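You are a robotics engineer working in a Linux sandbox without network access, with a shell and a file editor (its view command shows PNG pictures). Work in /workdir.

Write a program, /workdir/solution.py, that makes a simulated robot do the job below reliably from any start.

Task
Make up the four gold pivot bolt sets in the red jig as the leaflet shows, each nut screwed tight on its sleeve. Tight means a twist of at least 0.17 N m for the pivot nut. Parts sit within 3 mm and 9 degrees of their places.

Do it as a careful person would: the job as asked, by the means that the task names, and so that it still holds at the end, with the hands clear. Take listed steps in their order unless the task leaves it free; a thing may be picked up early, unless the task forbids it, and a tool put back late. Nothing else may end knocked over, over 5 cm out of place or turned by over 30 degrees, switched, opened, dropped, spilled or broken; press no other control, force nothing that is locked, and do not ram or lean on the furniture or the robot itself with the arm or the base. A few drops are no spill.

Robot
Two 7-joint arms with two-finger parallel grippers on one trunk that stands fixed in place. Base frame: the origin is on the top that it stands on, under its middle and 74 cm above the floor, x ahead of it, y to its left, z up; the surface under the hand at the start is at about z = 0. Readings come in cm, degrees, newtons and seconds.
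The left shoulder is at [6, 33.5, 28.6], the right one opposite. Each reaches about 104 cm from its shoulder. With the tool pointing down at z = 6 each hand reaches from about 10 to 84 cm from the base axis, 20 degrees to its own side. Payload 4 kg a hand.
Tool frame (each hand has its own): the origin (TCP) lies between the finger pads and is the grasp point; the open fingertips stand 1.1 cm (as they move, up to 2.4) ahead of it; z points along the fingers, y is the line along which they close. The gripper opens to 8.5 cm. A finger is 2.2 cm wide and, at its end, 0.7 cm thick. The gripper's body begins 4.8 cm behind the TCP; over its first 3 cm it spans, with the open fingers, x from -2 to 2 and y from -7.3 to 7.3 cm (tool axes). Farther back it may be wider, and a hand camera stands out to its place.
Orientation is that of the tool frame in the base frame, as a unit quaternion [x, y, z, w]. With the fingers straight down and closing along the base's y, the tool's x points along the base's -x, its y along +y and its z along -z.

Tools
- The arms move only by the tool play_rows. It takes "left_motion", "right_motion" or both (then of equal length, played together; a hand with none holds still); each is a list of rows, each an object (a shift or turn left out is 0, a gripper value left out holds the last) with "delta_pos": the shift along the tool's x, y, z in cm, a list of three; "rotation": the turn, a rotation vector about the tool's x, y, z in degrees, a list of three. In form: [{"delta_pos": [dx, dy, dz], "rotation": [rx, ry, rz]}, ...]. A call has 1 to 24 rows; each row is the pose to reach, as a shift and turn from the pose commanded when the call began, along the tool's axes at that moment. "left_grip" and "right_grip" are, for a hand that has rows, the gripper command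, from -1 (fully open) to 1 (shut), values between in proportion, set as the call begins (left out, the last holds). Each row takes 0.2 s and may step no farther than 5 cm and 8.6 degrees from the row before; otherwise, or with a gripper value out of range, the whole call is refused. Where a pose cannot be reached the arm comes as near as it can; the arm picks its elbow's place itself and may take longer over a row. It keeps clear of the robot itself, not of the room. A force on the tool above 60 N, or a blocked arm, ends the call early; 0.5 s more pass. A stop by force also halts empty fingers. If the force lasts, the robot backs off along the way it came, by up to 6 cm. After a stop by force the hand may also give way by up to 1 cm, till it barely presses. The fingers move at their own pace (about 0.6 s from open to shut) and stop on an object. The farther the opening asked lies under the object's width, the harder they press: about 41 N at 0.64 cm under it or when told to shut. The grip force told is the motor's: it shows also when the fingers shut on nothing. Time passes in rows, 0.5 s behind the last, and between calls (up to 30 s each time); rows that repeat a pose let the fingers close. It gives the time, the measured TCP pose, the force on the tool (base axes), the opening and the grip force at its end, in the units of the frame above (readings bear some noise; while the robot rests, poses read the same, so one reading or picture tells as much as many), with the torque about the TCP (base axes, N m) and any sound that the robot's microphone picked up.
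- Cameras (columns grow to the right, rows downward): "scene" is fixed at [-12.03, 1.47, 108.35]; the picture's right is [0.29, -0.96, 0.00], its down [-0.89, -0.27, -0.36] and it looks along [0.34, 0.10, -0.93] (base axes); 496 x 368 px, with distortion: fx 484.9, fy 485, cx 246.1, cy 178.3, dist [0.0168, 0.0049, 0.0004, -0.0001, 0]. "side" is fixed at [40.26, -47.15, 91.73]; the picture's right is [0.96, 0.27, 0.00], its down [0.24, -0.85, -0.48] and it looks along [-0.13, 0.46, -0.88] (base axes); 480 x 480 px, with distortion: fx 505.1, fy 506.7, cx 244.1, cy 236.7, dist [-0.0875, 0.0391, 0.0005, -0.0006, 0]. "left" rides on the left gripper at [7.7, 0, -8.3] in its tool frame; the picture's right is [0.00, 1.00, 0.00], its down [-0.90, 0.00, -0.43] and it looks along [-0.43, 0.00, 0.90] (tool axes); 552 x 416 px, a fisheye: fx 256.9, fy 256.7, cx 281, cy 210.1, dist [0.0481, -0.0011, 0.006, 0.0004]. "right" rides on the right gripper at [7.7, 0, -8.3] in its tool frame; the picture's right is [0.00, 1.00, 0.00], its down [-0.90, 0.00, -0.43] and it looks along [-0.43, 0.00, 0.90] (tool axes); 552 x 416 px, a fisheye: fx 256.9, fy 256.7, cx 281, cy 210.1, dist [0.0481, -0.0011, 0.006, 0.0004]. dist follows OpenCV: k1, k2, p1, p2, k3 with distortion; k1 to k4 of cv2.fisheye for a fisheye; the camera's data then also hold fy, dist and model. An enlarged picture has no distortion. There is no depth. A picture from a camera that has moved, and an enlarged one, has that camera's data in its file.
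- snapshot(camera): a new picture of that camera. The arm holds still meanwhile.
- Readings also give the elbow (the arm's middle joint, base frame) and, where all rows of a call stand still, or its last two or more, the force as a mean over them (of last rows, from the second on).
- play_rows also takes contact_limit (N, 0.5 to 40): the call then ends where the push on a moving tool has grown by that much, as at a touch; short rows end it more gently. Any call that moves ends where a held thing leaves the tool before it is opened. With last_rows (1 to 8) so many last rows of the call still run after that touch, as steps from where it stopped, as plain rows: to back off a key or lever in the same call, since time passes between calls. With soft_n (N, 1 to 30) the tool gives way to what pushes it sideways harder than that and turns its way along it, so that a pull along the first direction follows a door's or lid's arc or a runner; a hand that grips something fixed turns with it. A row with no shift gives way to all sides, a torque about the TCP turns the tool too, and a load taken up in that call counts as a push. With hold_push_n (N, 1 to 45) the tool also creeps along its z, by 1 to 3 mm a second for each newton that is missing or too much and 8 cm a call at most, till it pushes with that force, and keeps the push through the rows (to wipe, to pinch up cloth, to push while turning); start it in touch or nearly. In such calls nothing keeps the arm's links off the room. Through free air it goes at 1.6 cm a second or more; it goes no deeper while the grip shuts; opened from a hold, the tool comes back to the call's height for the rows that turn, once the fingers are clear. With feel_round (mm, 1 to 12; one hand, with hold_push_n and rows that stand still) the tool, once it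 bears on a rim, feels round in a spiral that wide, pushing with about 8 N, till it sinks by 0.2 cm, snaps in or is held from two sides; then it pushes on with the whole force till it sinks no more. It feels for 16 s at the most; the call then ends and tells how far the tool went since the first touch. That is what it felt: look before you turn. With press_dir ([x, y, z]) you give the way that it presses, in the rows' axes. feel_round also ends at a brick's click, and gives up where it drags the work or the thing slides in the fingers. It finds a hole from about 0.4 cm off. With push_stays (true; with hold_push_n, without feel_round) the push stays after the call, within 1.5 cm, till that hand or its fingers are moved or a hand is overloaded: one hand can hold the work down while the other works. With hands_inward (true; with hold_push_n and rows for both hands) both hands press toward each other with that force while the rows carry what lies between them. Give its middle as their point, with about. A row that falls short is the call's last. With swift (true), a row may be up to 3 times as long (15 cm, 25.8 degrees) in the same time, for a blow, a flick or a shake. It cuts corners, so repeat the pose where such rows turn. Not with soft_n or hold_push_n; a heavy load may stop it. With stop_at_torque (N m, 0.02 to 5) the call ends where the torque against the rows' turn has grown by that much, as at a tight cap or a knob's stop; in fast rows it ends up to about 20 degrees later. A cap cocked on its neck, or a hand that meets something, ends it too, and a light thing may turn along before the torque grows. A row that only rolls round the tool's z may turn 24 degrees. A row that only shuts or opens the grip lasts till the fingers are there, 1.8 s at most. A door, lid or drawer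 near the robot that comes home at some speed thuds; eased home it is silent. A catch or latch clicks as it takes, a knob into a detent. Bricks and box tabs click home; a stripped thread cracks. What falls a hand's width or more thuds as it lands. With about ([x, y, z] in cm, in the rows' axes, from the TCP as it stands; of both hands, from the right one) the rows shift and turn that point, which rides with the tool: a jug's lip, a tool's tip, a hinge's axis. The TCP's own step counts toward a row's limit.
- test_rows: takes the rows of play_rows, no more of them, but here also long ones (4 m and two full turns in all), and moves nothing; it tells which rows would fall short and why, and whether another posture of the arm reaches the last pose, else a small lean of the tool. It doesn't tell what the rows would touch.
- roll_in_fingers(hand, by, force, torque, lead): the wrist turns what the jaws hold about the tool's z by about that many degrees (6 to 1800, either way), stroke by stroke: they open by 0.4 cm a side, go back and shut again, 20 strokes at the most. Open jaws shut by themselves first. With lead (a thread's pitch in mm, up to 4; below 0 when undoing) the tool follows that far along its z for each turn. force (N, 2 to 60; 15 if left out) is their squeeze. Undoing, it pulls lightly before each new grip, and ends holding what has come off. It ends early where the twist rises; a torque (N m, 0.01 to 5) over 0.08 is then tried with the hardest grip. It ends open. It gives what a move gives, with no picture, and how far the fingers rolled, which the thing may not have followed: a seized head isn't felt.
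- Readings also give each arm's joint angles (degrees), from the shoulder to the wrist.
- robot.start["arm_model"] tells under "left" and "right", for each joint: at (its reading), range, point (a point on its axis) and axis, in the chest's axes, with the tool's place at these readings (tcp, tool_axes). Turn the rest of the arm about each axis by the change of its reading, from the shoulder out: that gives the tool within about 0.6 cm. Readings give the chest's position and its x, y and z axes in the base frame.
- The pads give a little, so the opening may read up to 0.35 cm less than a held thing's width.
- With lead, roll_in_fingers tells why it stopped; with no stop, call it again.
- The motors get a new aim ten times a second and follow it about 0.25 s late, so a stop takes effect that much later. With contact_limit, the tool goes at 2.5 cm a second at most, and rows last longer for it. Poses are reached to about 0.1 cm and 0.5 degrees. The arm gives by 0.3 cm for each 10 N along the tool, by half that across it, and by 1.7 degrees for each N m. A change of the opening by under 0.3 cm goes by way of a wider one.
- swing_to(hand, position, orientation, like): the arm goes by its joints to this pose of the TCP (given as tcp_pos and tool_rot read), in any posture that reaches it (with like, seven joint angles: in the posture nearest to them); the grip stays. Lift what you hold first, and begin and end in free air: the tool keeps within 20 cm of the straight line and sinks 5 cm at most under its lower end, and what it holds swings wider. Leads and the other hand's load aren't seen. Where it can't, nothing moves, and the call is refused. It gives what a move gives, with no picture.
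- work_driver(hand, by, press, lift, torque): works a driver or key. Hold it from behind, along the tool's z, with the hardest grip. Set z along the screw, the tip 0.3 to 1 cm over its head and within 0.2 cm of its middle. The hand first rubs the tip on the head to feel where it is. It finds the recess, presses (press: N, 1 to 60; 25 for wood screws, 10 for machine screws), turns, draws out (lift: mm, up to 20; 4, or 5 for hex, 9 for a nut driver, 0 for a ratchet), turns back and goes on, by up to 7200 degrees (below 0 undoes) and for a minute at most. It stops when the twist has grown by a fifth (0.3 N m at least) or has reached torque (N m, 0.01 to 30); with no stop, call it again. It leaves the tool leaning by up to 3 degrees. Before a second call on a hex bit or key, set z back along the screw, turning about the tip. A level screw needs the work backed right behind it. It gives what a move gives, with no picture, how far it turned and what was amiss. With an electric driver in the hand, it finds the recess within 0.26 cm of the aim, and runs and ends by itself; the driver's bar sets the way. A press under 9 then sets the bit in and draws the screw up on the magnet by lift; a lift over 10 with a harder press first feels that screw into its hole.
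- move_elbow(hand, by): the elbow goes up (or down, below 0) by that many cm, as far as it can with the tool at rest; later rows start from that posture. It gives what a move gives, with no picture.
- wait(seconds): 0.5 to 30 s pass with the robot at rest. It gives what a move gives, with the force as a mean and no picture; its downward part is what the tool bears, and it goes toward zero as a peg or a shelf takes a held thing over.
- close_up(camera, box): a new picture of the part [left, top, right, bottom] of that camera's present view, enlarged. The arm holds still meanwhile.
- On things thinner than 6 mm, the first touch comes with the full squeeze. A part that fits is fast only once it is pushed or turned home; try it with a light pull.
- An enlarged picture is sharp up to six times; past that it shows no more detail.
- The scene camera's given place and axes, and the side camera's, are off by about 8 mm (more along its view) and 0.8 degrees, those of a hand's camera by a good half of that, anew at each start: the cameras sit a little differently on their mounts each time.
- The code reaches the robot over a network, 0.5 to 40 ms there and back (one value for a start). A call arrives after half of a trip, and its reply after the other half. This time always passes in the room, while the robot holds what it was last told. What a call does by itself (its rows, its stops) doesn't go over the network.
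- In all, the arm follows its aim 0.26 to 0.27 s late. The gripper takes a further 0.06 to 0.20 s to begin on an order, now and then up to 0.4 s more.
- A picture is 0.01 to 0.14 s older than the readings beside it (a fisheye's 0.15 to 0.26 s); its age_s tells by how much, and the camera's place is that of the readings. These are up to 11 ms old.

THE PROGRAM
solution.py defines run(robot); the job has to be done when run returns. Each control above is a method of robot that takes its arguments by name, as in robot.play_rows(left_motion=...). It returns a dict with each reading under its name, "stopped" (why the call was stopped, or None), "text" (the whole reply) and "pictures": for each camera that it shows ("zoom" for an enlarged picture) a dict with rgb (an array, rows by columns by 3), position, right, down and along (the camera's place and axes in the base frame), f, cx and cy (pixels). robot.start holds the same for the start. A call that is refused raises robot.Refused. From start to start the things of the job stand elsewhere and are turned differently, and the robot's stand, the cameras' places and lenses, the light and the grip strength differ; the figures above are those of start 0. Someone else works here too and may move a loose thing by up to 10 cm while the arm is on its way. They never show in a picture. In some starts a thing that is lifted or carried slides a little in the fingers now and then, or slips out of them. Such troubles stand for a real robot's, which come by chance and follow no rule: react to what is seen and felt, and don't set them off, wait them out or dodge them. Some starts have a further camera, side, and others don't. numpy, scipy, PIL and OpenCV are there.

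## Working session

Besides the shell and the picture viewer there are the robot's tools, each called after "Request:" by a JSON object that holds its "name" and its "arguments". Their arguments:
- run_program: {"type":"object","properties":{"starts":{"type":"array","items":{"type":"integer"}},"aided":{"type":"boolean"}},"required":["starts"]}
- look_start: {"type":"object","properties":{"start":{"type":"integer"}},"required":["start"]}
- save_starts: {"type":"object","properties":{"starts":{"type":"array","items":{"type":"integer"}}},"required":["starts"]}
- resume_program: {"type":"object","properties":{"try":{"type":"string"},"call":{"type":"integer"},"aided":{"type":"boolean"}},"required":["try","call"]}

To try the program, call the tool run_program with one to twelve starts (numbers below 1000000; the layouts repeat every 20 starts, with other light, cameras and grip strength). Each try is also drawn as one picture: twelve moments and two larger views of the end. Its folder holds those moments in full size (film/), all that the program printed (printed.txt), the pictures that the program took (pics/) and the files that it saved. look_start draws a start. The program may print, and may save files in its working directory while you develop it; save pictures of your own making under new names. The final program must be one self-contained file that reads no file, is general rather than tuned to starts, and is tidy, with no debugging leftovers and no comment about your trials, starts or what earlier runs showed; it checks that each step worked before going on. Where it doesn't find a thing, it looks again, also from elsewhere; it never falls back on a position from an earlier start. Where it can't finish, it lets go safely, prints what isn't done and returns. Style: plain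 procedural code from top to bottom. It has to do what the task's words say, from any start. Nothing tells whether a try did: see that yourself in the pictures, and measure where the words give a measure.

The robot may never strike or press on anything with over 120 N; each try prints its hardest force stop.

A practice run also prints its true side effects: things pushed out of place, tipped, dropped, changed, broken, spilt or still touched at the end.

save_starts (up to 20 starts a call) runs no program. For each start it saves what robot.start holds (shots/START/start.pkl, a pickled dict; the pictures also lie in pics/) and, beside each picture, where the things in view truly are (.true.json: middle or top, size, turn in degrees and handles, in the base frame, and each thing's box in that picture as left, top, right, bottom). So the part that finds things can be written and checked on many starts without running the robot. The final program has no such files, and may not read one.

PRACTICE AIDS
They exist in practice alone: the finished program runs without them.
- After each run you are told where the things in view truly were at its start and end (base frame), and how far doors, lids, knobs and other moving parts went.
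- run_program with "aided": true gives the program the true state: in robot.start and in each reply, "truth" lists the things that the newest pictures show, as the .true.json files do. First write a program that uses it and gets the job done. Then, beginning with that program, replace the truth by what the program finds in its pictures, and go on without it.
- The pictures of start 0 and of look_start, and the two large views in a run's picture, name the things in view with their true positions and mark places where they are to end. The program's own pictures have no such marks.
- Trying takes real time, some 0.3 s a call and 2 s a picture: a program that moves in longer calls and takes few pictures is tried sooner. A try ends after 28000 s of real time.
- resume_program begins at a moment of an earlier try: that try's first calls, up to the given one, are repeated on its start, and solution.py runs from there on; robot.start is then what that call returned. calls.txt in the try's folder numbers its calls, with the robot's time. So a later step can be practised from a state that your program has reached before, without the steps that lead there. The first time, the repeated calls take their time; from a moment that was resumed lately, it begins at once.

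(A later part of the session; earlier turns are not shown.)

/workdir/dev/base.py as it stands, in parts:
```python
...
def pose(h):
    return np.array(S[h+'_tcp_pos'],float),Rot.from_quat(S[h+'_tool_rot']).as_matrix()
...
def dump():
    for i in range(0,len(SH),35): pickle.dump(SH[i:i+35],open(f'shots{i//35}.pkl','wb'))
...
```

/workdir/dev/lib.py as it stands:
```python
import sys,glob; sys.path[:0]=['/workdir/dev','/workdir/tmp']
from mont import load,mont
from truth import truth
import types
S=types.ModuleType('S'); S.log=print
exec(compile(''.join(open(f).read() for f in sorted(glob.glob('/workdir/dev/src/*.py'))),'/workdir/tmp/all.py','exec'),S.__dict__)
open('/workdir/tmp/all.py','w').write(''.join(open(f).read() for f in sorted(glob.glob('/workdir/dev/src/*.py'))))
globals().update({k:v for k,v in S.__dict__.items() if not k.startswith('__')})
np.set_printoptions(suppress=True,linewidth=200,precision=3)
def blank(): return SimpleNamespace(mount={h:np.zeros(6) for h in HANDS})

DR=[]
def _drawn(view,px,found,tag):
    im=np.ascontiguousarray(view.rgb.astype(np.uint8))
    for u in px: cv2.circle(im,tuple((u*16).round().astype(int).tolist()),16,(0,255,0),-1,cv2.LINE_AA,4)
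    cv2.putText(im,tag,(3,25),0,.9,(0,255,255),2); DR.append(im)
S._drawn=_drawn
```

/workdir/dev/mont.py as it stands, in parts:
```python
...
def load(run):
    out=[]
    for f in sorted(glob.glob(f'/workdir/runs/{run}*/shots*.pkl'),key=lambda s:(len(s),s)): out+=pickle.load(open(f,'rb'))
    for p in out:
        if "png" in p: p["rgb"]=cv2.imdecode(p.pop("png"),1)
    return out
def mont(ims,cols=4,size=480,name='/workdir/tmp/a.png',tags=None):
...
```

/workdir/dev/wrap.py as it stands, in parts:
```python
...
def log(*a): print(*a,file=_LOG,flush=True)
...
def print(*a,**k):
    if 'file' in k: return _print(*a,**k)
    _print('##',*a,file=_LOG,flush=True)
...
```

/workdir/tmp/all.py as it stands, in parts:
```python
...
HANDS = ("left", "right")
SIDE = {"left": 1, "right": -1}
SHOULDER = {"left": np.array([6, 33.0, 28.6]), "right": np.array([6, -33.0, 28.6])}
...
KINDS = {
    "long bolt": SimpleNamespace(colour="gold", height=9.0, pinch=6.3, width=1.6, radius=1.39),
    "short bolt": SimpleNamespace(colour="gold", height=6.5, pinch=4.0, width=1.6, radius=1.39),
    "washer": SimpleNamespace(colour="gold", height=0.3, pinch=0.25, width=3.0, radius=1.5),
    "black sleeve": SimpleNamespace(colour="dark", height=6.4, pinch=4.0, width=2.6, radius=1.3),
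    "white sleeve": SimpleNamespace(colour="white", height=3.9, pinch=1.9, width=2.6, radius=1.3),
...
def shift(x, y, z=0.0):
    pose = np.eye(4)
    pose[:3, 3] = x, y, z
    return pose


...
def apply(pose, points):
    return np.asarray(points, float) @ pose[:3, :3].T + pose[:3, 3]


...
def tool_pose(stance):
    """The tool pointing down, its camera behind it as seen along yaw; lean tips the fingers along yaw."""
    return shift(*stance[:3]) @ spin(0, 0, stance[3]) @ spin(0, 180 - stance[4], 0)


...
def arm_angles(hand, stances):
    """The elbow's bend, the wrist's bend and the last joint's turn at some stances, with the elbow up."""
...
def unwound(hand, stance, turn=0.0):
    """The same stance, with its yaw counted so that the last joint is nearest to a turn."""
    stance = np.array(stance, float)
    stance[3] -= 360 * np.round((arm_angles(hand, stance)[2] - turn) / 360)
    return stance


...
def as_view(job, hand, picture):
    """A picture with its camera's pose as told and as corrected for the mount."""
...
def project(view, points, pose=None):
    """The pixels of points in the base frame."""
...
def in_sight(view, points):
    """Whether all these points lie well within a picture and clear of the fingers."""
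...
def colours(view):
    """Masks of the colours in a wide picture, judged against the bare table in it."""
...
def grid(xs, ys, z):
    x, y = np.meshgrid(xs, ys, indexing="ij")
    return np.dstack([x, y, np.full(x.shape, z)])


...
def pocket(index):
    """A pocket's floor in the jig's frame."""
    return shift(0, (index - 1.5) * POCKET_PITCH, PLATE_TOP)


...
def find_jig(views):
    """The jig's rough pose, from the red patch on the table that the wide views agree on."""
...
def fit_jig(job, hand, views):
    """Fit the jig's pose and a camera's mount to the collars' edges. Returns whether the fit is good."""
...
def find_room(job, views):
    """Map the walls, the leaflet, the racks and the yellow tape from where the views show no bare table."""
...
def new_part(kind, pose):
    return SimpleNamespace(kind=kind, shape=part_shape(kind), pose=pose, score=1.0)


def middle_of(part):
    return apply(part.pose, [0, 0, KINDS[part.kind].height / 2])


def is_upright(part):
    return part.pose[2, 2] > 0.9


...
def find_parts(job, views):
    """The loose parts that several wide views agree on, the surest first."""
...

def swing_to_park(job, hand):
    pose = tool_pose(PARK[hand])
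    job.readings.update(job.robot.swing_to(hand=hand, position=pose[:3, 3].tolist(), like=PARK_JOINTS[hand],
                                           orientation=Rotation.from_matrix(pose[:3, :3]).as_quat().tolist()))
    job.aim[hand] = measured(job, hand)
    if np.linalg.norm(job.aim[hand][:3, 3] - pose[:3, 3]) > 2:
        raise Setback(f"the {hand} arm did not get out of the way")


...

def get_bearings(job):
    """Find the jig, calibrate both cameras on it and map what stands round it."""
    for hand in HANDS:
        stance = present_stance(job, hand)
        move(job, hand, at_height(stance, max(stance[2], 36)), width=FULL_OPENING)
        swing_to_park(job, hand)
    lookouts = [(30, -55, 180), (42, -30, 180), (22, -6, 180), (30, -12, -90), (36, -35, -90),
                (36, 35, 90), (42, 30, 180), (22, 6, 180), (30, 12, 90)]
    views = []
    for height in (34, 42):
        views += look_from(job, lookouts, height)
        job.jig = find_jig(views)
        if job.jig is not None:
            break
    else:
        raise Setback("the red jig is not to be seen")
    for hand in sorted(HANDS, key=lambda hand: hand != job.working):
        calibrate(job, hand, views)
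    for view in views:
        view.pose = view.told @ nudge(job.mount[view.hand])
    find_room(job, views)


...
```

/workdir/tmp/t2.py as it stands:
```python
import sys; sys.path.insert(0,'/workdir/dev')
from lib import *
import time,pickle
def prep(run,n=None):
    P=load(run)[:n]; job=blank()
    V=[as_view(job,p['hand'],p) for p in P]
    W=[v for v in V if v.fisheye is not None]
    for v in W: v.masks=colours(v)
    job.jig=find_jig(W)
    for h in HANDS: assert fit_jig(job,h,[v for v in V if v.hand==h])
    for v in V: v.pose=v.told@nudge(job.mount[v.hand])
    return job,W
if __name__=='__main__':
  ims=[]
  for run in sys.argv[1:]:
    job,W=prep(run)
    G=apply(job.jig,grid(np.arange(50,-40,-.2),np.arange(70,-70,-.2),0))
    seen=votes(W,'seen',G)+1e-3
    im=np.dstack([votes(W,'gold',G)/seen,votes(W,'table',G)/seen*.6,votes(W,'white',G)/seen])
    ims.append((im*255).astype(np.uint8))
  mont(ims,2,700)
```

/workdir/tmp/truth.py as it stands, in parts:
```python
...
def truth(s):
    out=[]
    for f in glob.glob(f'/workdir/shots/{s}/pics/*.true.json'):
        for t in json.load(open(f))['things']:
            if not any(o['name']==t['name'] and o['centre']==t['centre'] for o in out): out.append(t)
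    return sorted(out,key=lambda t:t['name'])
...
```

```bash
cd /workdir && dev/lg 009_start22 168 186; echo ...; dev/lg 009_start22 316 330; echo ...; dev/lg 009_start22 747 760; echo; dev/lg 009_start36 426 438; echo ...; dev/lg 009_start36 888 910
```

```text
148 pick/locate pic 35
  fit short bolt [ 0.08  0.09 -0.   -0.    0.   -0.    5.09] share 0.57 score 0.77
    truth err [  2.44 -10.84  -0.05] yaw -10.9 
149 travel/can_reach test {'every row is in reach': ''}
150 go_above/travel L  n5 grip=-1.0 [15.36,-1.92,13.64] yl 155.0 0.1 F [0.2,-0.8,-1.0] Tz -0.01 w 8.53 q [77,21,3,117,-1,42,-48]
  option left short bolt [ 15.3  -1.8   5.7 155.1   0. ] 1.5
151 pick/set_grip L  n1 grip=0.27 [15.36,-1.92,13.63] yl 155.0 0.0 F [0.3,-0.1,-0.1] Tz 0.05 w 3.18 q [77,21,3,117,-1,42,-48]
152 add_part/pick L  n3 [15.19,-1.93,10.51] yl 155.0 -0.0 F [-0.4,-0.5,0.3] Tz 0.0 w 3.18 q [77,24,2,119,-2,36,-48]
153 add_part/pick L  n11 contact=6 [15.34,-1.8,5.63] yl 155.0 -0.0 F [0.2,0.4,-0.6] Tz 0.03 w 3.18 q [76,31,2,122,-2,27,-48]
154 pick/set_grip L  n1 grip=1.0 [15.35,-1.81,5.65] yl 155.0 -0.0 F [0.1,-0.3,0.0] Tz -0.01 w 1.55 q [76,31,2,122,-2,27,-48]
155 add_part/pick L  n3 [15.3,-1.83,7.69] yl 155.0 0.0 F [-0.6,-1.1,-1.6] Tz -0.02 w 1.55 q [76,28,2,121,-2,31,-48]
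156 travel/can_reach test {'every row is in reach': ''}
157 bring_in/travel L  n14 [29.27,-4.66,17.06] yl 90.2 0.2 F [0.5,0.1,0.7] Tz 0.0 w 0.01 q [52,27,-9,99,5,55,27] heard: thud
  fitting [29.1 -7.3  6.4 89.9 -0. ] 1.0
158 add_part/bring_in pic 36
## Set 2: the short bolt has left the fingers.
159 let_go/set_grip L  n1 grip=0.64 [29.27,-4.66,17.05] yl 90.2 0.2 F [0.0,-0.1,-0.2] Tz 0.01 w 1.46 q [52,27,-9,99,5,55,27]
160 recover/let_go L  n3 [29.27,-4.66,17.05] yl 90.2 0.2 F [-0.3,0.5,-0.2] Tz 0.02 w 1.46 q [52,27,-9,99,5,55,27]
161 travel/can_reach test {'every row is in reach': ''}
...
  fitting [ 27.5   5.    7.5 208.8 -57.4] 8.1
257 add_part/bring_in pic 55
  fit long bolt [ 0.16  0.05 -0.   -0.   -0.01 -0.    0.36] share 0.20 score 0.32
    truth err [-0.9   1.71  0.31] yaw 2.9 
  fit long bolt [-0.3   0.   -0.21  0.   -1.6  -0.   -3.39] share 0.25 score 0.36
    truth err [-1.3   1.55  0.04] yaw -0.5 
258 travel/can_reach test {'every row is in reach': ''}
259 set_down/travel L  n20 [38.06,-0.02,26.45] yl 103.8 -57.2 F [0.2,-0.7,-1.0] Tz 0.02 w 1.56 q [-39,42,-83,132,163,3,-111]
260 set_down/travel L  n7 [39.79,3.47,18.89] yl 88.2 -56.6 F [-0.3,0.2,-1.7] Tz 0.03 w 1.56 q [-37,53,-67,124,151,-16,-72] the left upper arm leant on something,up to 67 N hardest press of base,trunk or arm so far: 65 N stops so f
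## Set 4: the left hand did not get to where it was going: stopped in row 7 (left hand): the arm was blocked (upper arm on something outside)
261 travel/can_reach test {'every row is in reach': ''}
262 set_down/travel L  n4 [39.89,3.53,18.6] yl 88.4 -56.7 F [-0.4,-1.1,-1.0] Tz 0.01 w 1.56 q [-36,54,-66,124,151,-16,-72] the left upper arm leant on something,up to 66 N hardest press of base,trunk or arm so far: 65 N stops so f
263 set_down/travel L move_elbow hand=left by=20 [40.04,3.68,18.4] yl 89.1 -57.6 F [-0.7,-0.3,-1.6] Tz 0.02 w 1.56 q [-4,34,-12,124,102,-52,-28] left hand out of reach,approached as far as the arm can: row 1 the left upper arm lea
264 recover/set_down L  n7 [40.07,3.89,8.6] yl 89.0 -57.7 F [-0.5,0.0,-1.3] Tz -0.01 w 1.56 q [-4,50,-12,125,92,-48,-7] hardest press of base,trunk or arm so far: 69 N stops so far: 1
265 recover/set_down L  n15 contact=4 [40.08,3.97,7.28] yl 88.9 -57.8 F [0.3,-0.2,0.8] Tz 0.0 w 1.56 q [-5,52,-12,125,91,-48,-5] hardest press of base,trunk or arm so far: 69 N stops so far: 1 stopped in row 9 (left hand): the for
...
  option right nut [ 54.4 -45.4   2.6 240.    0. ] 1.1
553 pick/locate pic 105
  fit nut [ -0.14  -0.06  -0.    -0.     0.    -0.   -16.62] share 0.68 score 0.84
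    truth err [-0.02 -0.02 -0.05] yaw 0.4 
554 travel/can_reach test {'every row is in reach': ''}
555 go_above/travel R  n6 grip=-1.0 [54.25,-45.46,14.01] yl -137.0 -0.0 F [0.5,0.5,0.5] Tz 0.0 w 8.52 q [-169,-43,-131,89,-35,64,89] hardest press of base,trunk or arm so far: 69 N stops so far: 1
556 go_above/travel R move_elbow hand=right by=20 [54.2,-45.52,13.96] yl -137.0 -0.1 F [-0.3,-0.5,-0.1] Tz 0.01 w 8.52 q [-174,-40,-141,89,-28,61,83] right hand out of reach,approached as far as the arm can: row 1 hardest press of
  option right nut [ 54.3 -45.4   2.6 223.4   0. ] 1.0
557 pick/set_grip R  n1 grip=0.08 [54.2,-45.52,13.96] yl -137.0 -0.1 F [-1.1,-0.2,0.0] Tz -0.01 w 3.98 q [-174,-40,-141,89,-28,61,83] hardest press of base,trunk or arm so far: 69 N stops so far: 1
558 add_part/pick R  n6 [54.41,-45.41,5.31] yl -136.5 0.0 F [-0.1,0.0,-0.4] Tz 0.03 w 3.98 q [-171,-51,-135,93,-42,55,95] hardest press of base,trunk or arm so far: 69 N stops so far: 1
559 add_part/pick R  n7 contact=6 [54.33,-45.31,2.66] yl -136.6 0.0 F [0.4,-0.4,-0.2] Tz 0.0 w 3.98 q [-170,-54,-133,94,-48,54,98] hardest press of base,trunk or arm so far: 69 N stops so far: 1
560 pick/set_grip R  n1 grip=1.0 [54.32,-45.32,2.65] yl -136.5 -0.1 F [-0.1,0.6,0.4] Tz 0.01 w 0.0 q [-170,-54,-133,94,-48,53,98] hardest press of base,trunk or arm so far: 69 N stops so far: 1
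## Set 1: the fingers did not close on the nut.
561 let_go/set_grip R  n1 grip=0.65 [54.32,-45.32,2.65] yl -136.5 -0.1 F [-0.1,0.6,0.4] Tz -0.01 w 1.48 q [-170,-54,-133,94,-48,53,98] hardest press of base,trunk or arm so far: 69 N stops so far: 1

  option left white sleeve [ 18.2 -24.1   3.6 165.    0. ] 3.0
302 pick/locate pic 59
  fit white sleeve [ 0.57 -0.07 -0.    0.    0.    0.    0.  ] share 0.88 score 0.98
    truth err [0.08 0.   0.05] yaw  
303 travel/can_reach test {'every row is in reach': ''}
304 go_above/travel L  n4 grip=-1.0 [18.76,-24.14,13.6] yl 165.1 -0.3 F [0.4,-0.6,0.0] Tz -0.01 w 8.52 q [69,47,-17,69,14,66,-72]
  option left white sleeve [ 18.8 -24.2   3.6 165.    0. ] 2.6
305 pick/set_grip L  n1 grip=0.04 [18.75,-24.14,13.59] yl 165.1 -0.3 F [0.8,-0.2,-0.2] Tz -0.02 w 4.15 q [69,47,-17,69,14,66,-72]
306 add_part/pick L  n4 [18.89,-24.12,7.68] yl 165.1 0.2 F [-0.5,-0.3,0.4] Tz -0.01 w 4.15 q [69,51,-16,72,14,59,-72]
307 add_part/pick L  n10 contact=6 [18.86,-24.25,3.52] yl 165.1 0.2 F [-0.1,-0.4,0.3] Tz 0.01 w 4.15 q [70,55,-15,73,15,54,-72]
308 pick/set_grip L  n1 grip=1.0 [18.86,-24.26,3.54] yl 165.1 0.2 F [-0.6,1.1,0.7] Tz 0.01 w 0.0 q [70,55,-15,73,15,54,-72]
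## Set 2: the fingers did not close on the white sleeve.
309 let_go/set_grip L  n1 grip=0.65 [18.86,-24.26,3.53] yl 165.1 0.2 F [0.1,0.0,0.1] Tz 0.02 w 1.49 q [70,55,-15,73,15,54,-72]
...
706 add_part/pick R  n7 contact=6 [37.43,1.8,2.47] yl 174.7 0.3 F [0.6,0.8,0.3] Tz -0.02 w 3.92 q [-119,-46,-154,101,-29,40,-25]
707 pick/set_grip R  n1 grip=1.0 [37.44,1.81,2.49] yl 174.7 0.3 F [0.0,-0.4,1.1] Tz 0.01 w 2.4 q [-119,-46,-154,101,-29,40,-25]
708 add_part/pick R  n3 [37.51,1.91,4.58] yl 174.6 -0.2 F [-0.6,-0.8,-0.6] Tz -0.02 w 2.4 q [-118,-44,-153,100,-27,42,-27]
709 travel/can_reach test {'every row is in reach': ''}
710 bring_in/travel R  n11 [26.97,17.79,13.58] yl 135.2 0.3 F [-0.6,0.2,-0.2] Tz 0.03 w 2.4 q [-94,-46,-140,78,-30,66,-88]
711 bring_in/travel R move_elbow hand=right by=20 [27.0,17.8,13.6] yl 135.2 0.3 F [0.5,-1.0,-0.9] Tz 0.02 w 2.4 q [-109,-41,-169,79,-9,60,-103] right hand out of reach,approached as far as the arm can: row 1
  fitting [ 28.9  16.   12.3 135.    0.3] 0.2
712 add_part/bring_in pic 155
  fit nut [ 0.04 -0.04  0.    0.   -0.01  0.   -0.  ] share 0.80 score 0.99
    truth err [-0.02  0.08 -0.02] yaw -0.7 
  fit nut [-0.   -0.04  0.06  0.   -2.99  0.   -0.  ] share 1.00 score 1.00
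    truth err [-0.05  0.11 -0.08] yaw -0.7 
713 add_part/bring_in R  n4 [28.91,16.2,13.01] yl 134.9 -2.8 F [-0.2,-0.2,-0.7] Tz -0.01 w 2.4 q [-106,-42,-162,79,-11,61,-100]
714 add_part/bring_in R  n10 contact=4 [28.78,16.15,12.12] yl 134.9 -2.7 F [-0.1,0.5,0.7] Tz 0.0 w 2.4 q [-100,-45,-150,80,-20,62,-93] stopped in row 10 (right hand): the force on the tool changed by as much as was asked
  short by -0.2
715 add_part/screw_down R roll_in_fingers hand=right by=1800 lead=2.0 torque=0.3 [28.59,16.33,13.08] yl -107.3 1.1 F [-0.1,0.0,0.9] Tz 0.02 w 0.0 q [-104,-43,-159,79,-13,61,19] fingers rolled: 783.0 strokes: 5 stopped: the grip sh
716 add_part/screw_down R roll_in_fingers hand=right by=1800 lead=2.0 torque=0.3 [28.59,16.34,13.09] yl -107.3 1.1 F [1.1,0.7,0.5] Tz 0.01 w 0.0 q [-104,-43,-159,79,-13,61,19] fingers rolled: 0.0 strokes: 0 stopped: the jaws are s
717 add_part/screw_down R roll_in_fingers hand=right by=1800 lead=2.0 torque=0.3 [28.59,16.34,13.09] yl -107.3 1.1 F [0.0,-0.4,0.3] Tz 0.02 w 0.0 q [-104,-43,-159,79,-13,61,19] fingers rolled: 0.0 strokes: 0 stopped: the jaws are 
718 add_part/screw_down R roll_in_fingers hand=right by=1800 lead=2.0 torque=0.3 [28.59,16.33,13.09] yl -107.3 1.1 F [-0.1,-0.7,-0.5] Tz 0.03 w 0.0 q [-104,-43,-159,79,-13,61,19] fingers rolled: 0.0 strokes: 0 stopped: the jaws ar
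719 add_part/screw_down R roll_in_fingers hand=right by=1800 lead=2.0 torque=0.3 [28.59,16.33,13.09] yl -107.3 1.1 F [0.3,-0.2,0.4] Tz 0.0 w 0.0 q [-104,-43,-159,79,-13,61,19] fingers rolled: 0.0 strokes: 0 stopped: the jaws are s
## Set 4: the nut does not get tight.
720 let_go/set_grip R  n1 grip=0.65 [28.59,16.33,13.09] yl -107.3 1.1 F [-0.7,-0.2,-1.3] Tz 0.03 w 1.49 q [-104,-43,-159,79,-13,61,19]
721 recover/let_go R  n3 [28.51,16.32,13.63] yl -107.2 1.2 F [1.0,-0.3,-0.9] Tz 0.01 w 1.49 q [-105,-42,-158,78,-16,63,22]
```

```bash
cd /workdir && for s in 20 36 25 22; do echo == $s; grep "roll_in_fingers\|contact=4" runs/009_start$s/log.txt | grep -B1 roll_in | grep -v "rolled: 0.0" | sed -E 's/add_part.|roll_in_fingers hand.*torque=0.3|hardest.*far: 1|stopped in row.*|F \[[^]]*\]|screw_down|fingers//g; s/, /,/g' | cut -c1-260; done; grep -h "feel_ro" runs/009*/log.txt | sed -E 's/.*q \[[^]]*\]//' | cut -c1-250
```

```text
== 20
495 bring_in L  motion=10 contact=4 t 759.6 [29.0,1.05,12.19] yl 90.2 -0.2  Tz -0.03 w 2.4 g 30.9 q [55,26,1,112,-1,42,37] 
496  L  t 823.8 [28.98,1.11,11.77] yl -90.3 0.3  Tz 0.0 w 3.73 g 0.1 q [11,48,-70,111,52,61,166]  rolled: 900.0 strokes: 6
497  L  t 895.9 [29.09,1.14,11.31] yl -90.6 0.5  Tz -0.03 w 3.73 g 0.0 q [11,49,-71,112,54,61,165]  rolled: 900.0 strokes: 6
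498  L  t 944.5 [29.04,1.16,11.11] yl 68.0 -0.8  Tz -0.04 w 3.64 g 0.0 q [31,30,-31,113,22,42,37]  rolled: 378.0 strokes: 5 stopped: the twist at the wrist rose to the torque asked for
517 bring_in L  motion=10 contact=4 t 971.9 [28.99,7.74,9.74] yl 90.2 -0.2  Tz -0.01 w 2.4 g 30.7 q [64,24,22,124,-16,34,59] 
518  L  t 1034.5 [28.99,7.73,9.23] yl -90.2 0.6  Tz 0.01 w 3.73 g 0.1 q [2,46,-70,122,56,54,166]  rolled: 900.0 strokes: 6
519  L  t 1106.9 [29.13,7.77,8.84] yl -90.5 0.7  Tz -0.03 w 3.63 g 0.0 q [0,50,-72,122,59,56,164]  rolled: 900.0 strokes: 6
520  L  t 1155.7 [29.09,7.79,8.69] yl 69.8 -0.3  Tz 0.04 w 3.63 g 0.1 q [23,30,-32,122,26,35,37]  rolled: 372.0 strokes: 5 stopped: the twist at the wrist rose to the torque asked for
612 bring_in R  motion=10 contact=4 t 1270.1 [28.98,14.27,9.82] yl -90.0 -0.2  Tz -0.01 w 2.39 g 30.8 q [-102,-44,-151,86,-24,56,48] 
613  R  t 1323.5 [29.18,14.37,10.75] yl -140.1 0.1  Tz -0.03 w 0.01 g 24.9 q [-106,-42,-158,86,-19,56,-6]  rolled: 590.0 strokes: 4 stopped: the grip shut on nothing
--
762 bring_in L  motion=10 contact=4 t 1525.7 [28.99,20.93,12.22] yl 90.2 0.1  Tz 0.01 w 2.4 g 30.6 q [11,14,-19,134,8,33,53] 
763  L  t 1589.1 [29.02,20.94,11.65] yl -100.1 0.7  Tz 0.01 w 3.62 g 0.1 q [-27,59,-97,134,62,73,176]  rolled: 910.0 strokes: 6
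764  L  t 1648.2 [29.09,20.95,11.24] yl -100.1 0.4  Tz 0.02 w 3.72 g 0.0 q [-27,60,-97,134,62,74,176]  rolled: 720.0 strokes: 5
765  L  t 1710.4 [29.07,20.98,10.87] yl 68.2 -0.6  Tz -0.03 w 3.66 g 0.0 q [-16,25,-55,134,34,36,47]  rolled: 541.0 strokes: 6 stopped: the twist at the wrist rose to the torque asked for
== 36
690 bring_in R  motion=10 contact=4 t 931.9 [29.09,-3.72,12.22] yl -90.0 0.2  Tz -0.01 w 2.4 g 33.9 q [-111,-26,-152,115,-17,43,60] 
691  R  t 1000.1 [28.89,-3.88,11.9] yl 10.0 -0.4  Tz 0.01 w 3.59 g 0.1 q [-81,-65,-83,115,-64,86,-154]  rolled: 980.0 strokes: 6
692  R  t 1062.5 [29.18,-3.82,11.58] yl 0.1 0.2  Tz 0.0 w 3.59 g 0.1 q [-81,-68,-81,115,-66,88,-163]  rolled: 730.0 strokes: 5
693  R  t 1116.5 [28.9,-3.75,11.42] yl 127.5 -0.3  Tz 0.0 w 3.75 g 0.1 q [-85,-44,-108,115,-49,60,-52]  rolled: 450.0 strokes: 5 stopped: the twist at the wrist rose to the torque asked for
714 bring_in R  motion=10 contact=4 t 1144.2 [28.78,16.15,12.12] yl 134.9 -2.7  Tz 0.0 w 2.4 g 33.8 q [-100,-45,-150,80,-20,62,-93] 
715  R  t 1219.2 [28.59,16.33,13.08] yl -107.3 1.1  Tz 0.02 w 0.0 g 26.5 q [-104,-43,-159,79,-13,61,19]  rolled: 783.0 strokes: 5 stopped: the grip shut on nothing
== 25
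515 bring_in R  motion=10 contact=4 t 730.7 [24.04,-3.95,12.13] yl -90.2 -0.0  Tz 0.03 w 2.4 g 26.2 q [-98,-24,-144,121,-21,41,58] 
516  R  t 794.0 [24.01,-3.97,11.74] yl -20.2 -0.2  Tz -0.01 w 3.63 g 0.1 q [-110,-23,-159,121,-13,40,119]  rolled: 651.0 strokes: 5
517  R  t 858.8 [24.11,-3.83,11.25] yl -16.2 -0.0  Tz 0.0 w 3.72 g 0.0 q [-110,-24,-160,120,-12,40,122]  rolled: 717.0 strokes: 5
518  R  t 935.8 [24.14,-3.8,10.85] yl -48.1 1.0  Tz 0.01 w 3.72 g 0.1 q [-101,-26,-148,120,-20,41,98]  rolled: 811.0 strokes: 7 stopped: the twist at the wrist rose to the torque asked for
540 bring_in R  motion=10 contact=4 t 966.0 [24.01,2.67,9.7] yl -90.0 -0.1  Tz 0.01 w 2.43 g 25.7 q [-99,-32,-150,112,-23,42,53] 
541  R  t 1030.2 [24.06,2.62,9.58] yl -6.1 -0.0  Tz -0.01 w 3.73 g 0.0 q [-114,-29,-171,113,-7,38,121]  rolled: 636.0 strokes: 5
542  R  t 1093.6 [24.02,2.67,9.21] yl -9.8 1.2  Tz -0.01 w 3.73 g 0.0 q [-113,-30,-170,113,-6,38,116]  rolled: 725.0 strokes: 5
543  R  t 1157.9 [23.89,2.7,8.84] yl -3.8 1.3  Tz 0.0 w 3.73 g 0.1 q [-115,-30,-174,113,-3,37,118]  rolled: 714.0 strokes: 5
544  R  t 1173.2 [23.79,2.72,8.79] yl -48.9 1.5  Tz 0.01 w 3.77 g 0.2 q [-100,-32,-154,112,-19,40,89]  rolled: 97.0 strokes: 3 stopped: the twist at the wrist rose to the torque asked for
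567 bring_in L  motion=10 contact=4 t 1209.9 [24.07,9.38,9.74] yl 90.2 -0.1  Tz 0.03 w 2.42 g 26.3 q [26,24,-33,130,25,32,11] 
568  L  t 1272.6 [24.02,9.31,9.25] yl -109.8 0.6  Tz 0.0 w 3.71 g 0.0 q [2,50,-80,130,62,58,170]  rolled: 920.0 strokes: 6
569  L  t 1344.0 [24.08,9.35,8.76] yl -110.2 0.8  Tz -0.04 w 3.71 g 0.0 q [2,51,-78,130,62,58,171]  rolled: 900.0 strokes: 6
570  L  t 1392.5 [24.1,9.4,8.65] yl 69.6 -0.6  Tz 0.0 w 3.64 g 0.1 q [26,26,-34,131,27,30,30]  rolled: 351.0 strokes: 5 stopped: the twist at the wrist rose to the torque asked for
--
610 bring_in R  motion=10 contact=4 t 1452.2 [23.99,15.91,12.26] yl -90.2 -0.0  Tz 0.0 w 2.35 g 25.4 q [58,41,-20,86,16,56,8] 
611  R  t 1514.7 [23.99,15.88,11.78] yl 60.5 0.6  Tz 0.0 w 3.73 g 0.0 q [89,42,33,88,-26,57,-168]  rolled: 930.0 strokes: 6
612  R  t 1586.5 [23.87,15.83,11.44] yl 61.2 -0.2  Tz 0.0 w 3.73 g 0.0 q [90,42,33,88,-25,58,-169]  rolled: 900.0 strokes: 6
613  R  t 1625.4 [23.88,15.95,11.27] yl 130.1 -0.9  Tz 0.01 w 3.78 g 0.0 q [79,40,15,87,-11,55,-111]  rolled: 321.0 strokes: 4 stopped: the twist at the wrist rose to the torque asked for
== 22
640 bring_in L  motion=10 contact=4 t 921.9 [29.03,-13.9,12.19] yl 89.8 0.0  Tz -0.03 w 2.39 g 31.9 q [48,42,-27,85,22,58,9]  
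641  L  t 985.2 [28.87,-13.93,11.65] yl -79.9 -0.1  Tz -0.01 w 3.7 g 0.0 q [34,54,-59,85,48,68,160]   rolled: 890.0 strokes: 6
642  L  t 1057.6 [28.98,-13.95,11.12] yl -79.9 -0.0  Tz 0.01 w 3.7 g 0.1 q [34,55,-58,85,48,68,160]   rolled: 900.0 strokes: 6
643  L  t 1107.0 [28.99,-13.87,10.95] yl 67.2 -0.7  Tz -0.03 w 3.65 g 0.0 q [50,42,-24,87,19,54,34]   rolled: 379.0 strokes: 5 stopped: the twist at the wrist rose to the torque asked for
665 bring_in R  motion=10 contact=4 t 1139.5 [28.98,-7.33,9.7] yl 90.1 -0.2  Tz 0.01 w 2.39 g 31.5 q [33,26,-20,122,16,35,-154]  
666  R  t 1202.1 [28.99,-7.25,9.28] yl -0.3 0.6  Tz 0.03 w 3.61 g 0.1 q [94,40,68,125,-50,50,-175]   rolled: 810.0 strokes: 6
667  R  t 1274.1 [28.96,-7.27,8.8] yl -0.2 0.8  Tz -0.03 w 3.64 g 0.2 q [95,40,67,125,-50,49,-176]   rolled: 900.0 strokes: 6
668  R  t 1325.9 [28.91,-7.25,8.59] yl 129.1 -1.2  Tz 0.01 w 3.73 g 0.1 q [71,27,29,124,-22,33,-77]   rolled: 450.0 strokes: 5 stopped: the twist at the wrist rose to the torque asked for
696 bring_in R  motion=10 contact=4 t 1372.8 [29.05,-0.7,9.77] yl -90.2 -0.0  Tz -0.02 w 2.37 g 32.1 q [42,30,-18,113,14,39,22]  
697  R  t 1436.9 [28.95,-0.66,9.29] yl 19.9 0.3  Tz 0.02 w 3.63 g 0.1 q [90,37,52,115,-40,47,-175]   rolled: 970.0 strokes: 6
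698  R  t 1508.3 [28.98,-0.71,8.86] yl 19.7 1.1  Tz -0.01 w 3.63 g 0.0 q [89,37,50,116,-40,45,-175]   rolled: 900.0 strokes: 6
699  R  t 1547.4 [28.92,-0.79,8.78] yl 130.2 0.1  Tz 0.01 w 3.71 g 0.0 q [68,30,18,115,-15,36,-89]   rolled: 296.0 strokes: 4 stopped: the twist at the wrist rose to the torque asked for
--
740 bring_in L  motion=10 contact=4 t 1614.7 [28.98,5.77,12.21] yl 90.2 0.1  Tz 0.02 w 2.43 g 31.7 q [30,25,-26,118,16,41,23]  
741  L  t 1677.9 [29.01,5.88,11.63] yl -99.9 0.9  Tz 0.0 w 3.71 g 0.0 q [1,49,-77,118,56,62,174]   rolled: 910.0 strokes: 6
742  L  t 1749.6 [29.04,6.0,11.13] yl -99.5 0.8  Tz 0.0 w 3.71 g 0.0 q [1,51,-77,118,56,62,174]   rolled: 900.0 strokes: 6
743  L  t 1798.2 [29.25,6.06,10.98] yl 68.0 -0.9  Tz 0.01 w 3.71 g 0.1 q [22,28,-34,118,23,40,41]   rolled: 369.0 strokes: 5 stopped: the twist at the wrist rose to the torque asked for
 the right tool went since the first touch: [-0.1, 0.08, -0.09]
 the left tool went since the first touch: [-0.05, -0.2, -0.04]
 the right tool went since the first touch: [-0.12, 0.03, -0.57] stopped in row 3 (right hand): it sank and bears again, or is held from two sides; the commanded pose is now t
 the left tool went since the first touch: [-0.3, 0.07, -0.05]
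 the right tool went since the first touch: [0.1, -0.06, -0.04]
```

```bash
cd /workdir
cat > tmp/t9.py <<'EOF'
from t2 import *
import re
import matplotlib; matplotlib.use('Agg'); import matplotlib.pyplot as plt
fig,ax=plt.subplots(2,4,figsize=(16,7))
for k,run in enumerate(sys.argv[1:5]):
  for j,h in enumerate(HANDS):
    D=[]
    for l in open(f'/workdir/runs/{run}/log.txt'):
        m=re.search(r' ([LR]) .* t [\d.]+ (\[[^]]*\]) yl (\S+) (\S+) .* q (\[[^]]*\])',l)
        if not m or m[1]!=h[0].upper(): continue
        q=np.array(eval(m[5])); st=unwound(h,eval(m[2])+[float(m[3]),float(m[4])],-SIDE[h]*(q[6]+q[4]*np.cos(np.radians(q[5]))))
        a,b=np.radians([-SIDE[h]*q[0],q[1]]); e=42.1*np.array([np.cos(a)*np.sin(b),np.sin(a)*np.sin(b),np.cos(b)])
        wv=apply(tool_pose(st),[0,0,-31])-SHOULDER[h]; n=np.cross([0,0,1],wv); n/=np.linalg.norm(n)
        if 'move_elbow' in l or 'swing_to' in l: D.append((np.nan,np.nan))
        D.append((arm_angles(h,st)[2],e@n))
    ax[j,k].plot(*np.array(D).T,'.-',lw=.5); ax[j,k].grid()
plt.tight_layout(); plt.savefig('a.png',dpi=80)
EOF
cd tmp; python3 t9.py 009_start20 009_start22 009_start25 009_start36
```

```text
Traceback (most recent call last):
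  File "/workdir/tmp/t9.py", line 3, in <module>
    import matplotlib; matplotlib.use('Agg'); import matplotlib.pyplot as plt
    ^^^^^^^^^^^^^^^^^
ModuleNotFoundError: No module named 'matplotlib'
```

View /workdir/tmp/a.png

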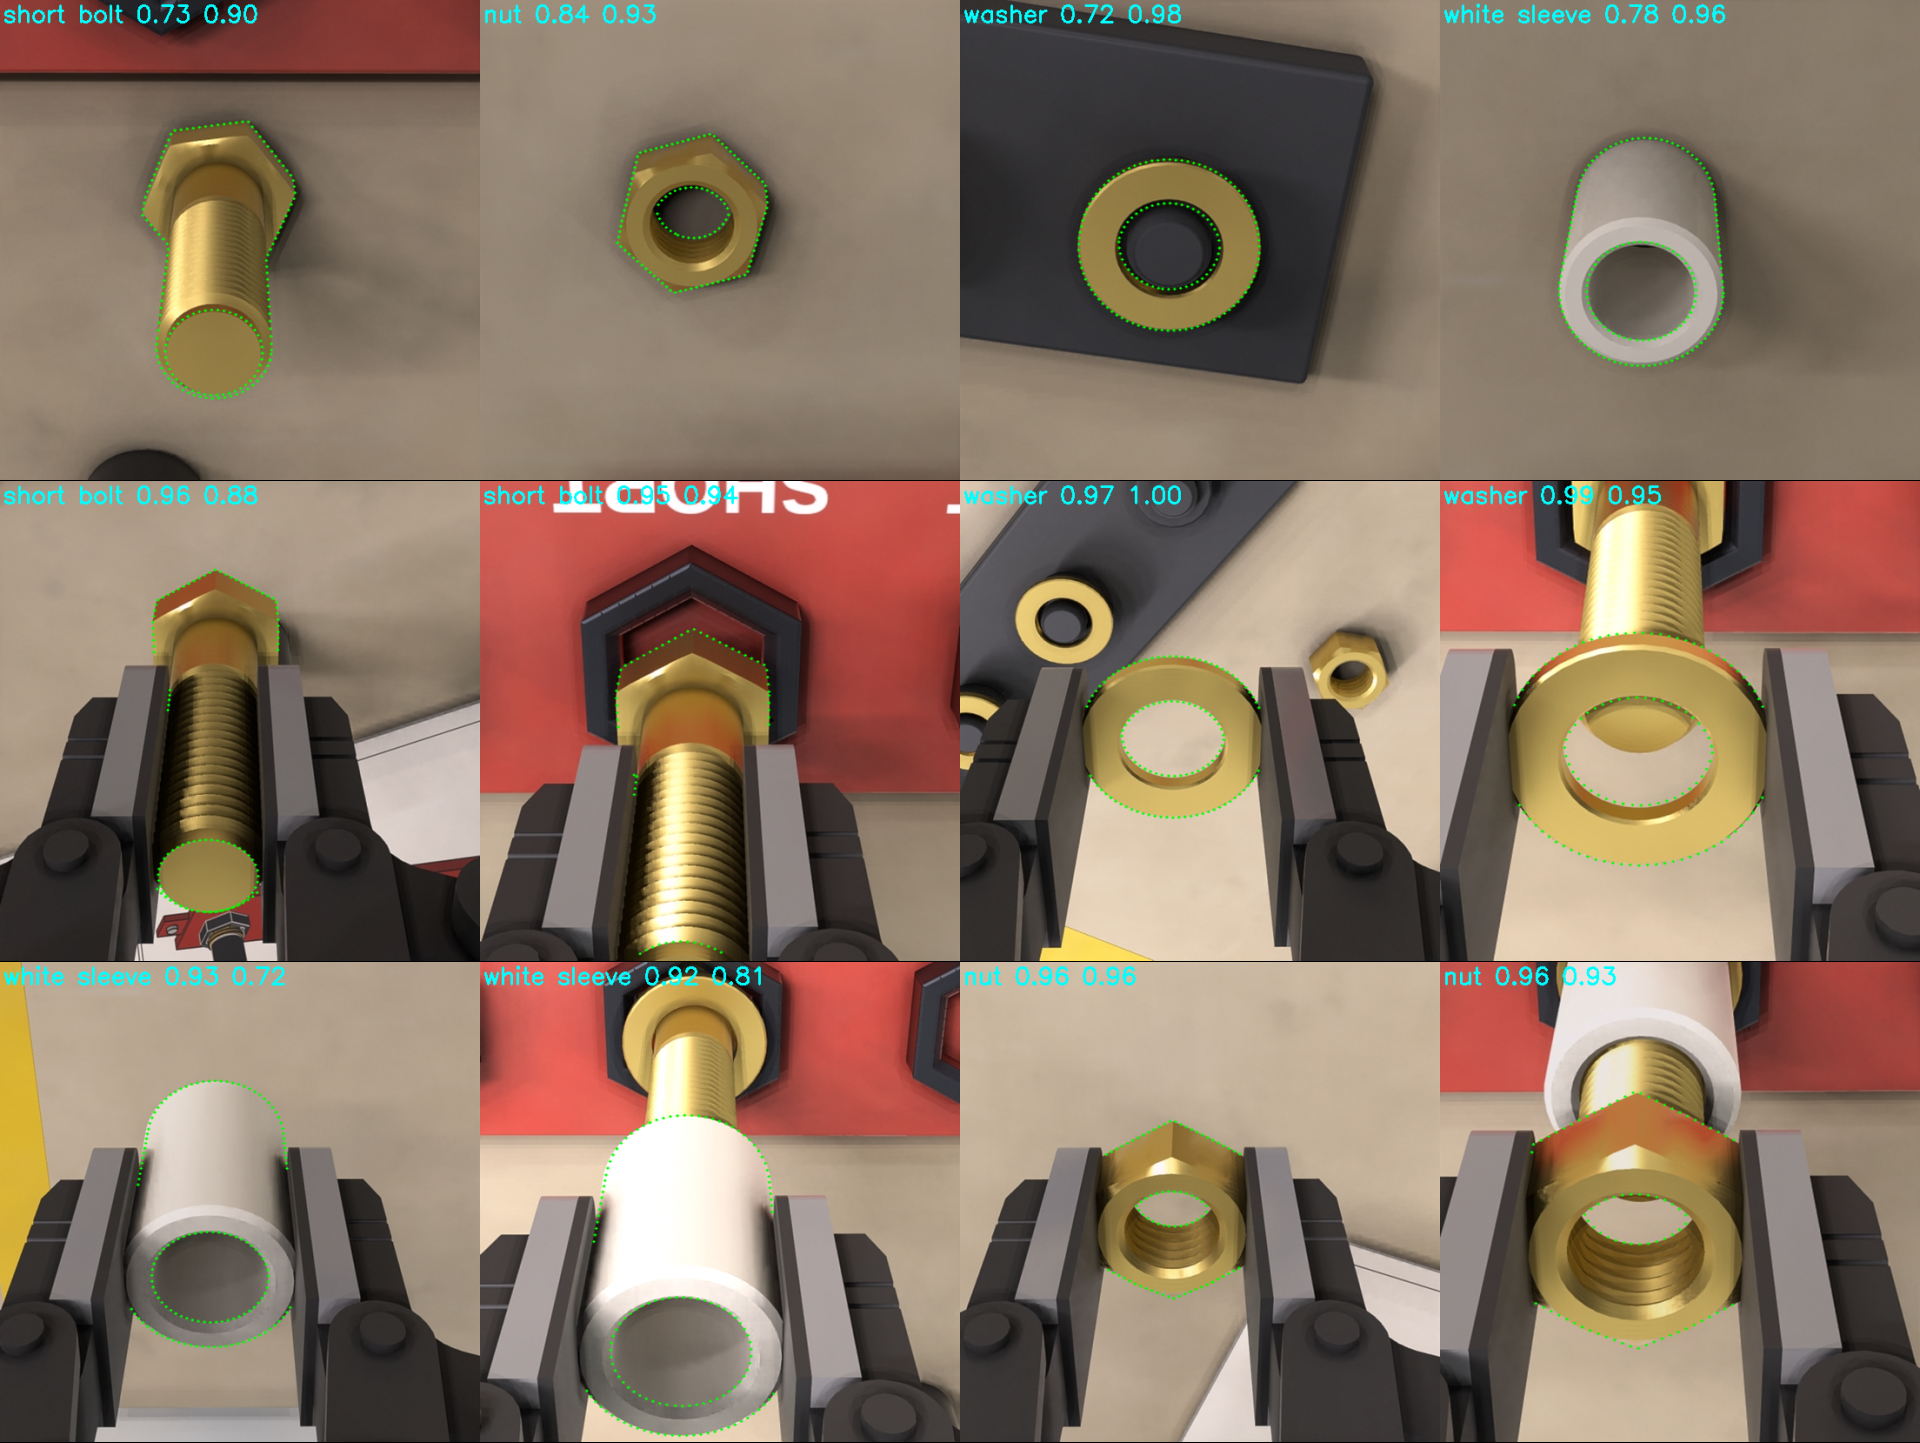

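```bash
cd /workdir/tmp && python3 - <<'EOF'
s=open('t9.py').read()
s=s.replace("import matplotlib; matplotlib.use('Agg'); import matplotlib.pyplot as plt\nfig,ax=plt.subplots(2,4,figsize=(16,7))","ims=[]")
s=s.replace("    ax[j,k].plot(*np.array(D).T,'.-',lw=.5); ax[j,k].grid()","""    im=np.full((300,380,3),255,np.uint8); im[150]=200; im[:,190]=200; im[:,[70,310]]=230; im[[70,110,190,230]]=230
    for a,b in zip(D,D[1:]):
        if not np.isnan(a+b).any(): cv2.line(im,(int(a[0]+190),int(150-4*a[1])),(int(b[0]+190),int(150-4*b[1])),(200*j,0,200-200*j),1,cv2.LINE_AA)
    ims.append(im)""").replace("plt.tight_layout(); plt.savefig('a.png',dpi=80)","mont(ims[::2]+ims[1::2],4,320)")
open('t9.py','w').write(s)
EOF
python3 t9.py 009_start20 009_start22 009_start25 009_start36 && echo ok
```

```text
ok
```

View /workdir/tmp/a.png

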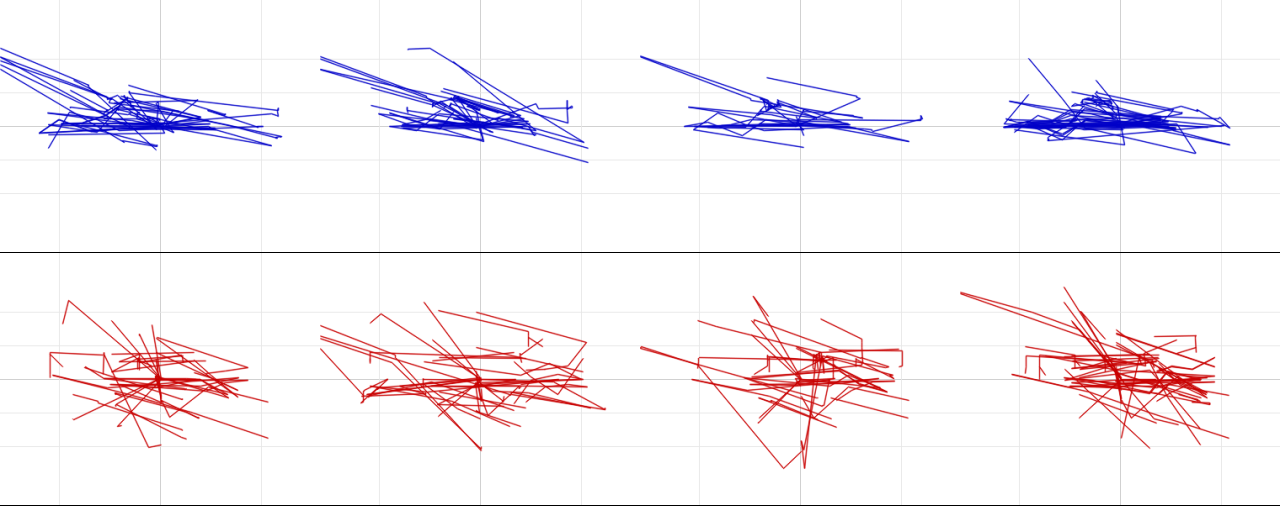

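```bash
cd /workdir/tmp && cat > sv.py <<'EOF'
from t2 import *
import os
np.set_printoptions(legacy='1.25')
def cases(run):
    f=f'/workdir/tmp/cache_{run}.pkl'
    if not os.path.exists(f):
        P=[]
        for g in sorted(glob.glob(f'/workdir/runs/{run}/shots*.pkl'),key=lambda s:(len(s),s)): P+=pickle.load(open(g,'rb'))
        for p in P:
            if 'get_bearings' in p['tag']: p['rgb']=cv2.imdecode(p['png'],1)
        job=blank(); B=[p for p in P if 'get_bearings' in p['tag']]; V=[as_view(job,p['hand'],p) for p in B]
        W=[v for v in V if v.fisheye is not None]
        for v in W: v.masks=colours(v)
        job.jig=find_jig(W)
        for h in HANDS: assert fit_jig(job,h,[v for v in V if v.hand==h])
        G=[];last=False
        for p in P:
            p.pop('rgb',None)
            s='survey/look' in p['tag']
            if s and (not last or p['call']-G[-1][-1]['call']>25 or len(G[-1])>=11+2*(run>'010')): G.append([])
            if s: G[-1].append(p)
            last=s
        pickle.dump((job.__dict__,[p for p in B if p.get('model')=='fisheye'],G),open(f,'wb'))
    d,B,G=pickle.load(open(f,'rb')); job=SimpleNamespace(**d)
    def views(g):
        W=[as_view(job,p['hand'],dict(p,rgb=cv2.imdecode(p['png'],1))) for p in g]
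        for v in W: v.masks=colours(v)
        return W
    find_room(job,views(B))
    for g in G:
        T=[]
        for p in g:
            for t in p['truth'] or []:
                if not any(o['name']==t['name'] and np.linalg.norm(np.subtract(o['centre'],t['centre']))<.5 for o in T): T.append(t)
        if not T: T=truth(int(run.split('start')[1])%20)
        job.stacks=[[] for _ in range(4)]; L=[]
        for t in T:
            t['kind']=t['name'].replace('pivot ','')
            k=[k for k in range(4) if np.linalg.norm((job.jig@pocket(k))[:2,3]-t['centre'][:2])<.6]
            if k: job.stacks[k[0]].append(new_part(t['kind'],shift(*t['centre'])@shift(0,0,-KINDS[t['kind']].height/2)))
            else: L.append(t)
        yield job,views(g),L
        if not g[0]['truth']: break
def crop(v,c,r=30):
    u=project(v,c).round().astype(int); pad=lambda a:np.pad(a,((r,r),(r,r),(0,0)))[u[1]:u[1]+2*r,u[0]:u[0]+2*r]
    m=np.dstack([v.patches['gold'],v.patches['dark'],v.patches['white']])*255
    return np.vstack([pad(v.rgb),pad(m)]).astype(np.uint8)
if __name__=='__main__':
    S.log=lambda *a:0; ims=[];tags=[]; N=int(os.environ.get('N',3))
    for run in sys.argv[1:]:
        for n,(job,W,L) in zip(range(N),cases(run)):
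            t0=time.time(); parts=find_parts(job,W); out=[]; low=1;md=0
            for p in parts:
                m=middle_of(p); t=min(L,key=lambda t:np.linalg.norm(m-t['centre'])) if L else dict(centre=np.zeros(3),kind=''); d=np.linalg.norm(m-t['centre'])
                if t['kind']==p.kind and d<1: t['hit']=1; low=min(low,p.score); md=max(md,d)
                else: out.append(('FALSE',p.kind+('' if is_upright(p) else ' lying'),m.round(1),round(p.score,2)))
            out+=[('MISS',t['kind'],np.array(t['centre']),'') for t in L if 'hit' not in t]
            print(run,n,len(L),f'low {low:.2f} err {md:.1f} {time.time()-t0:.0f}s',*[' '.join(map(str,o)) for o in out],sep=' | ')
            for o in out:
                key=run[-3:]+o[0][0]+o[1][:5]+str(o[2][:2].round())
                if key in tags: continue
                vs=sorted([v for v in W if in_sight(v,o[2])],key=lambda v:np.linalg.norm(v.pose[:3,3]-o[2]))[:4]
                if vs: ims.append(np.hstack([crop(v,o[2]) for v in (vs*4)[:4]])); tags.append(key)
    if ims: mont(ims[:16],4,480,tags=tags)
EOF
python3 sv.py 009_start20 009_start22 009_start25 009_start36
```

```text
009_start20 | 0 | 16 | low 0.73 err 0.2 2s | FALSE short bolt [25.5 35.1  3.2] 0.78 | FALSE nut [ 28.8 -39.3   0.6] 0.54 | MISS long bolt [25.8 35.   4.5]  | MISS white sleeve [  6.7 -11.6   1.9] 
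009_start20 | 1 | 15 | low 0.59 err 0.2 3s | MISS white sleeve [  6.7 -11.6   1.9] 
009_start20 | 2 | 6 | low 0.65 err 0.3 1s
009_start22 | 0 | 16 | low 0.67 err 0.3 2s | FALSE short bolt [15.3 -1.9  3.2] 0.75 | MISS long bolt [15.4 -1.9  4.5] 
009_start22 | 1 | 15 | low 0.60 err 0.3 2s | FALSE white sleeve [ 30.1 -33.2   2. ] 0.51 | MISS washer [ 30.5 -37.2   2.8]  | MISS washer [ 28.  -42.    2.8] 
009_start22 | 2 | 13 | low 0.66 err 0.2 2s | MISS washer [ 28.  -42.    2.8] 
009_start25 | 0 | 16 | low 0.64 err 0.3 2s | MISS white sleeve [ 29.6 -38.7   1.9]  | MISS white sleeve [ 35.1 -43.4   1.9] 
009_start25 | 1 | 7 | low 0.51 err 0.6 1s | FALSE black sleeve [33.2 -7.3  3.2] 0.54 | MISS white sleeve [ 29.6 -38.7   1.9]  | MISS black sleeve [20.9 24.7  3.2] 
009_start25 | 2 | 6 | low 0.64 err 0.3 1s | MISS white sleeve [ 29.6 -38.7   1.9] 
009_start36 | 0 | 16 | low 0.55 err 0.5 2s | MISS white sleeve [ 14.3 -34.8   1.9]  | MISS nut [ 51.  -39.2   0.7] 
009_start36 | 1 | 7 | low 0.54 err 0.6 1s | MISS white sleeve [ 14.3 -34.8   1.9]  | MISS white sleeve [ 19.2 -32.5   1.9]  | MISS nut [ 51.  -39.2   0.7] 
009_start36 | 2 | 7 | low 0.55 err 0.2 1s | MISS white sleeve [ 14.3 -34.8   1.9]  | MISS white sleeve [ 19.2 -32.5   1.9] 
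```

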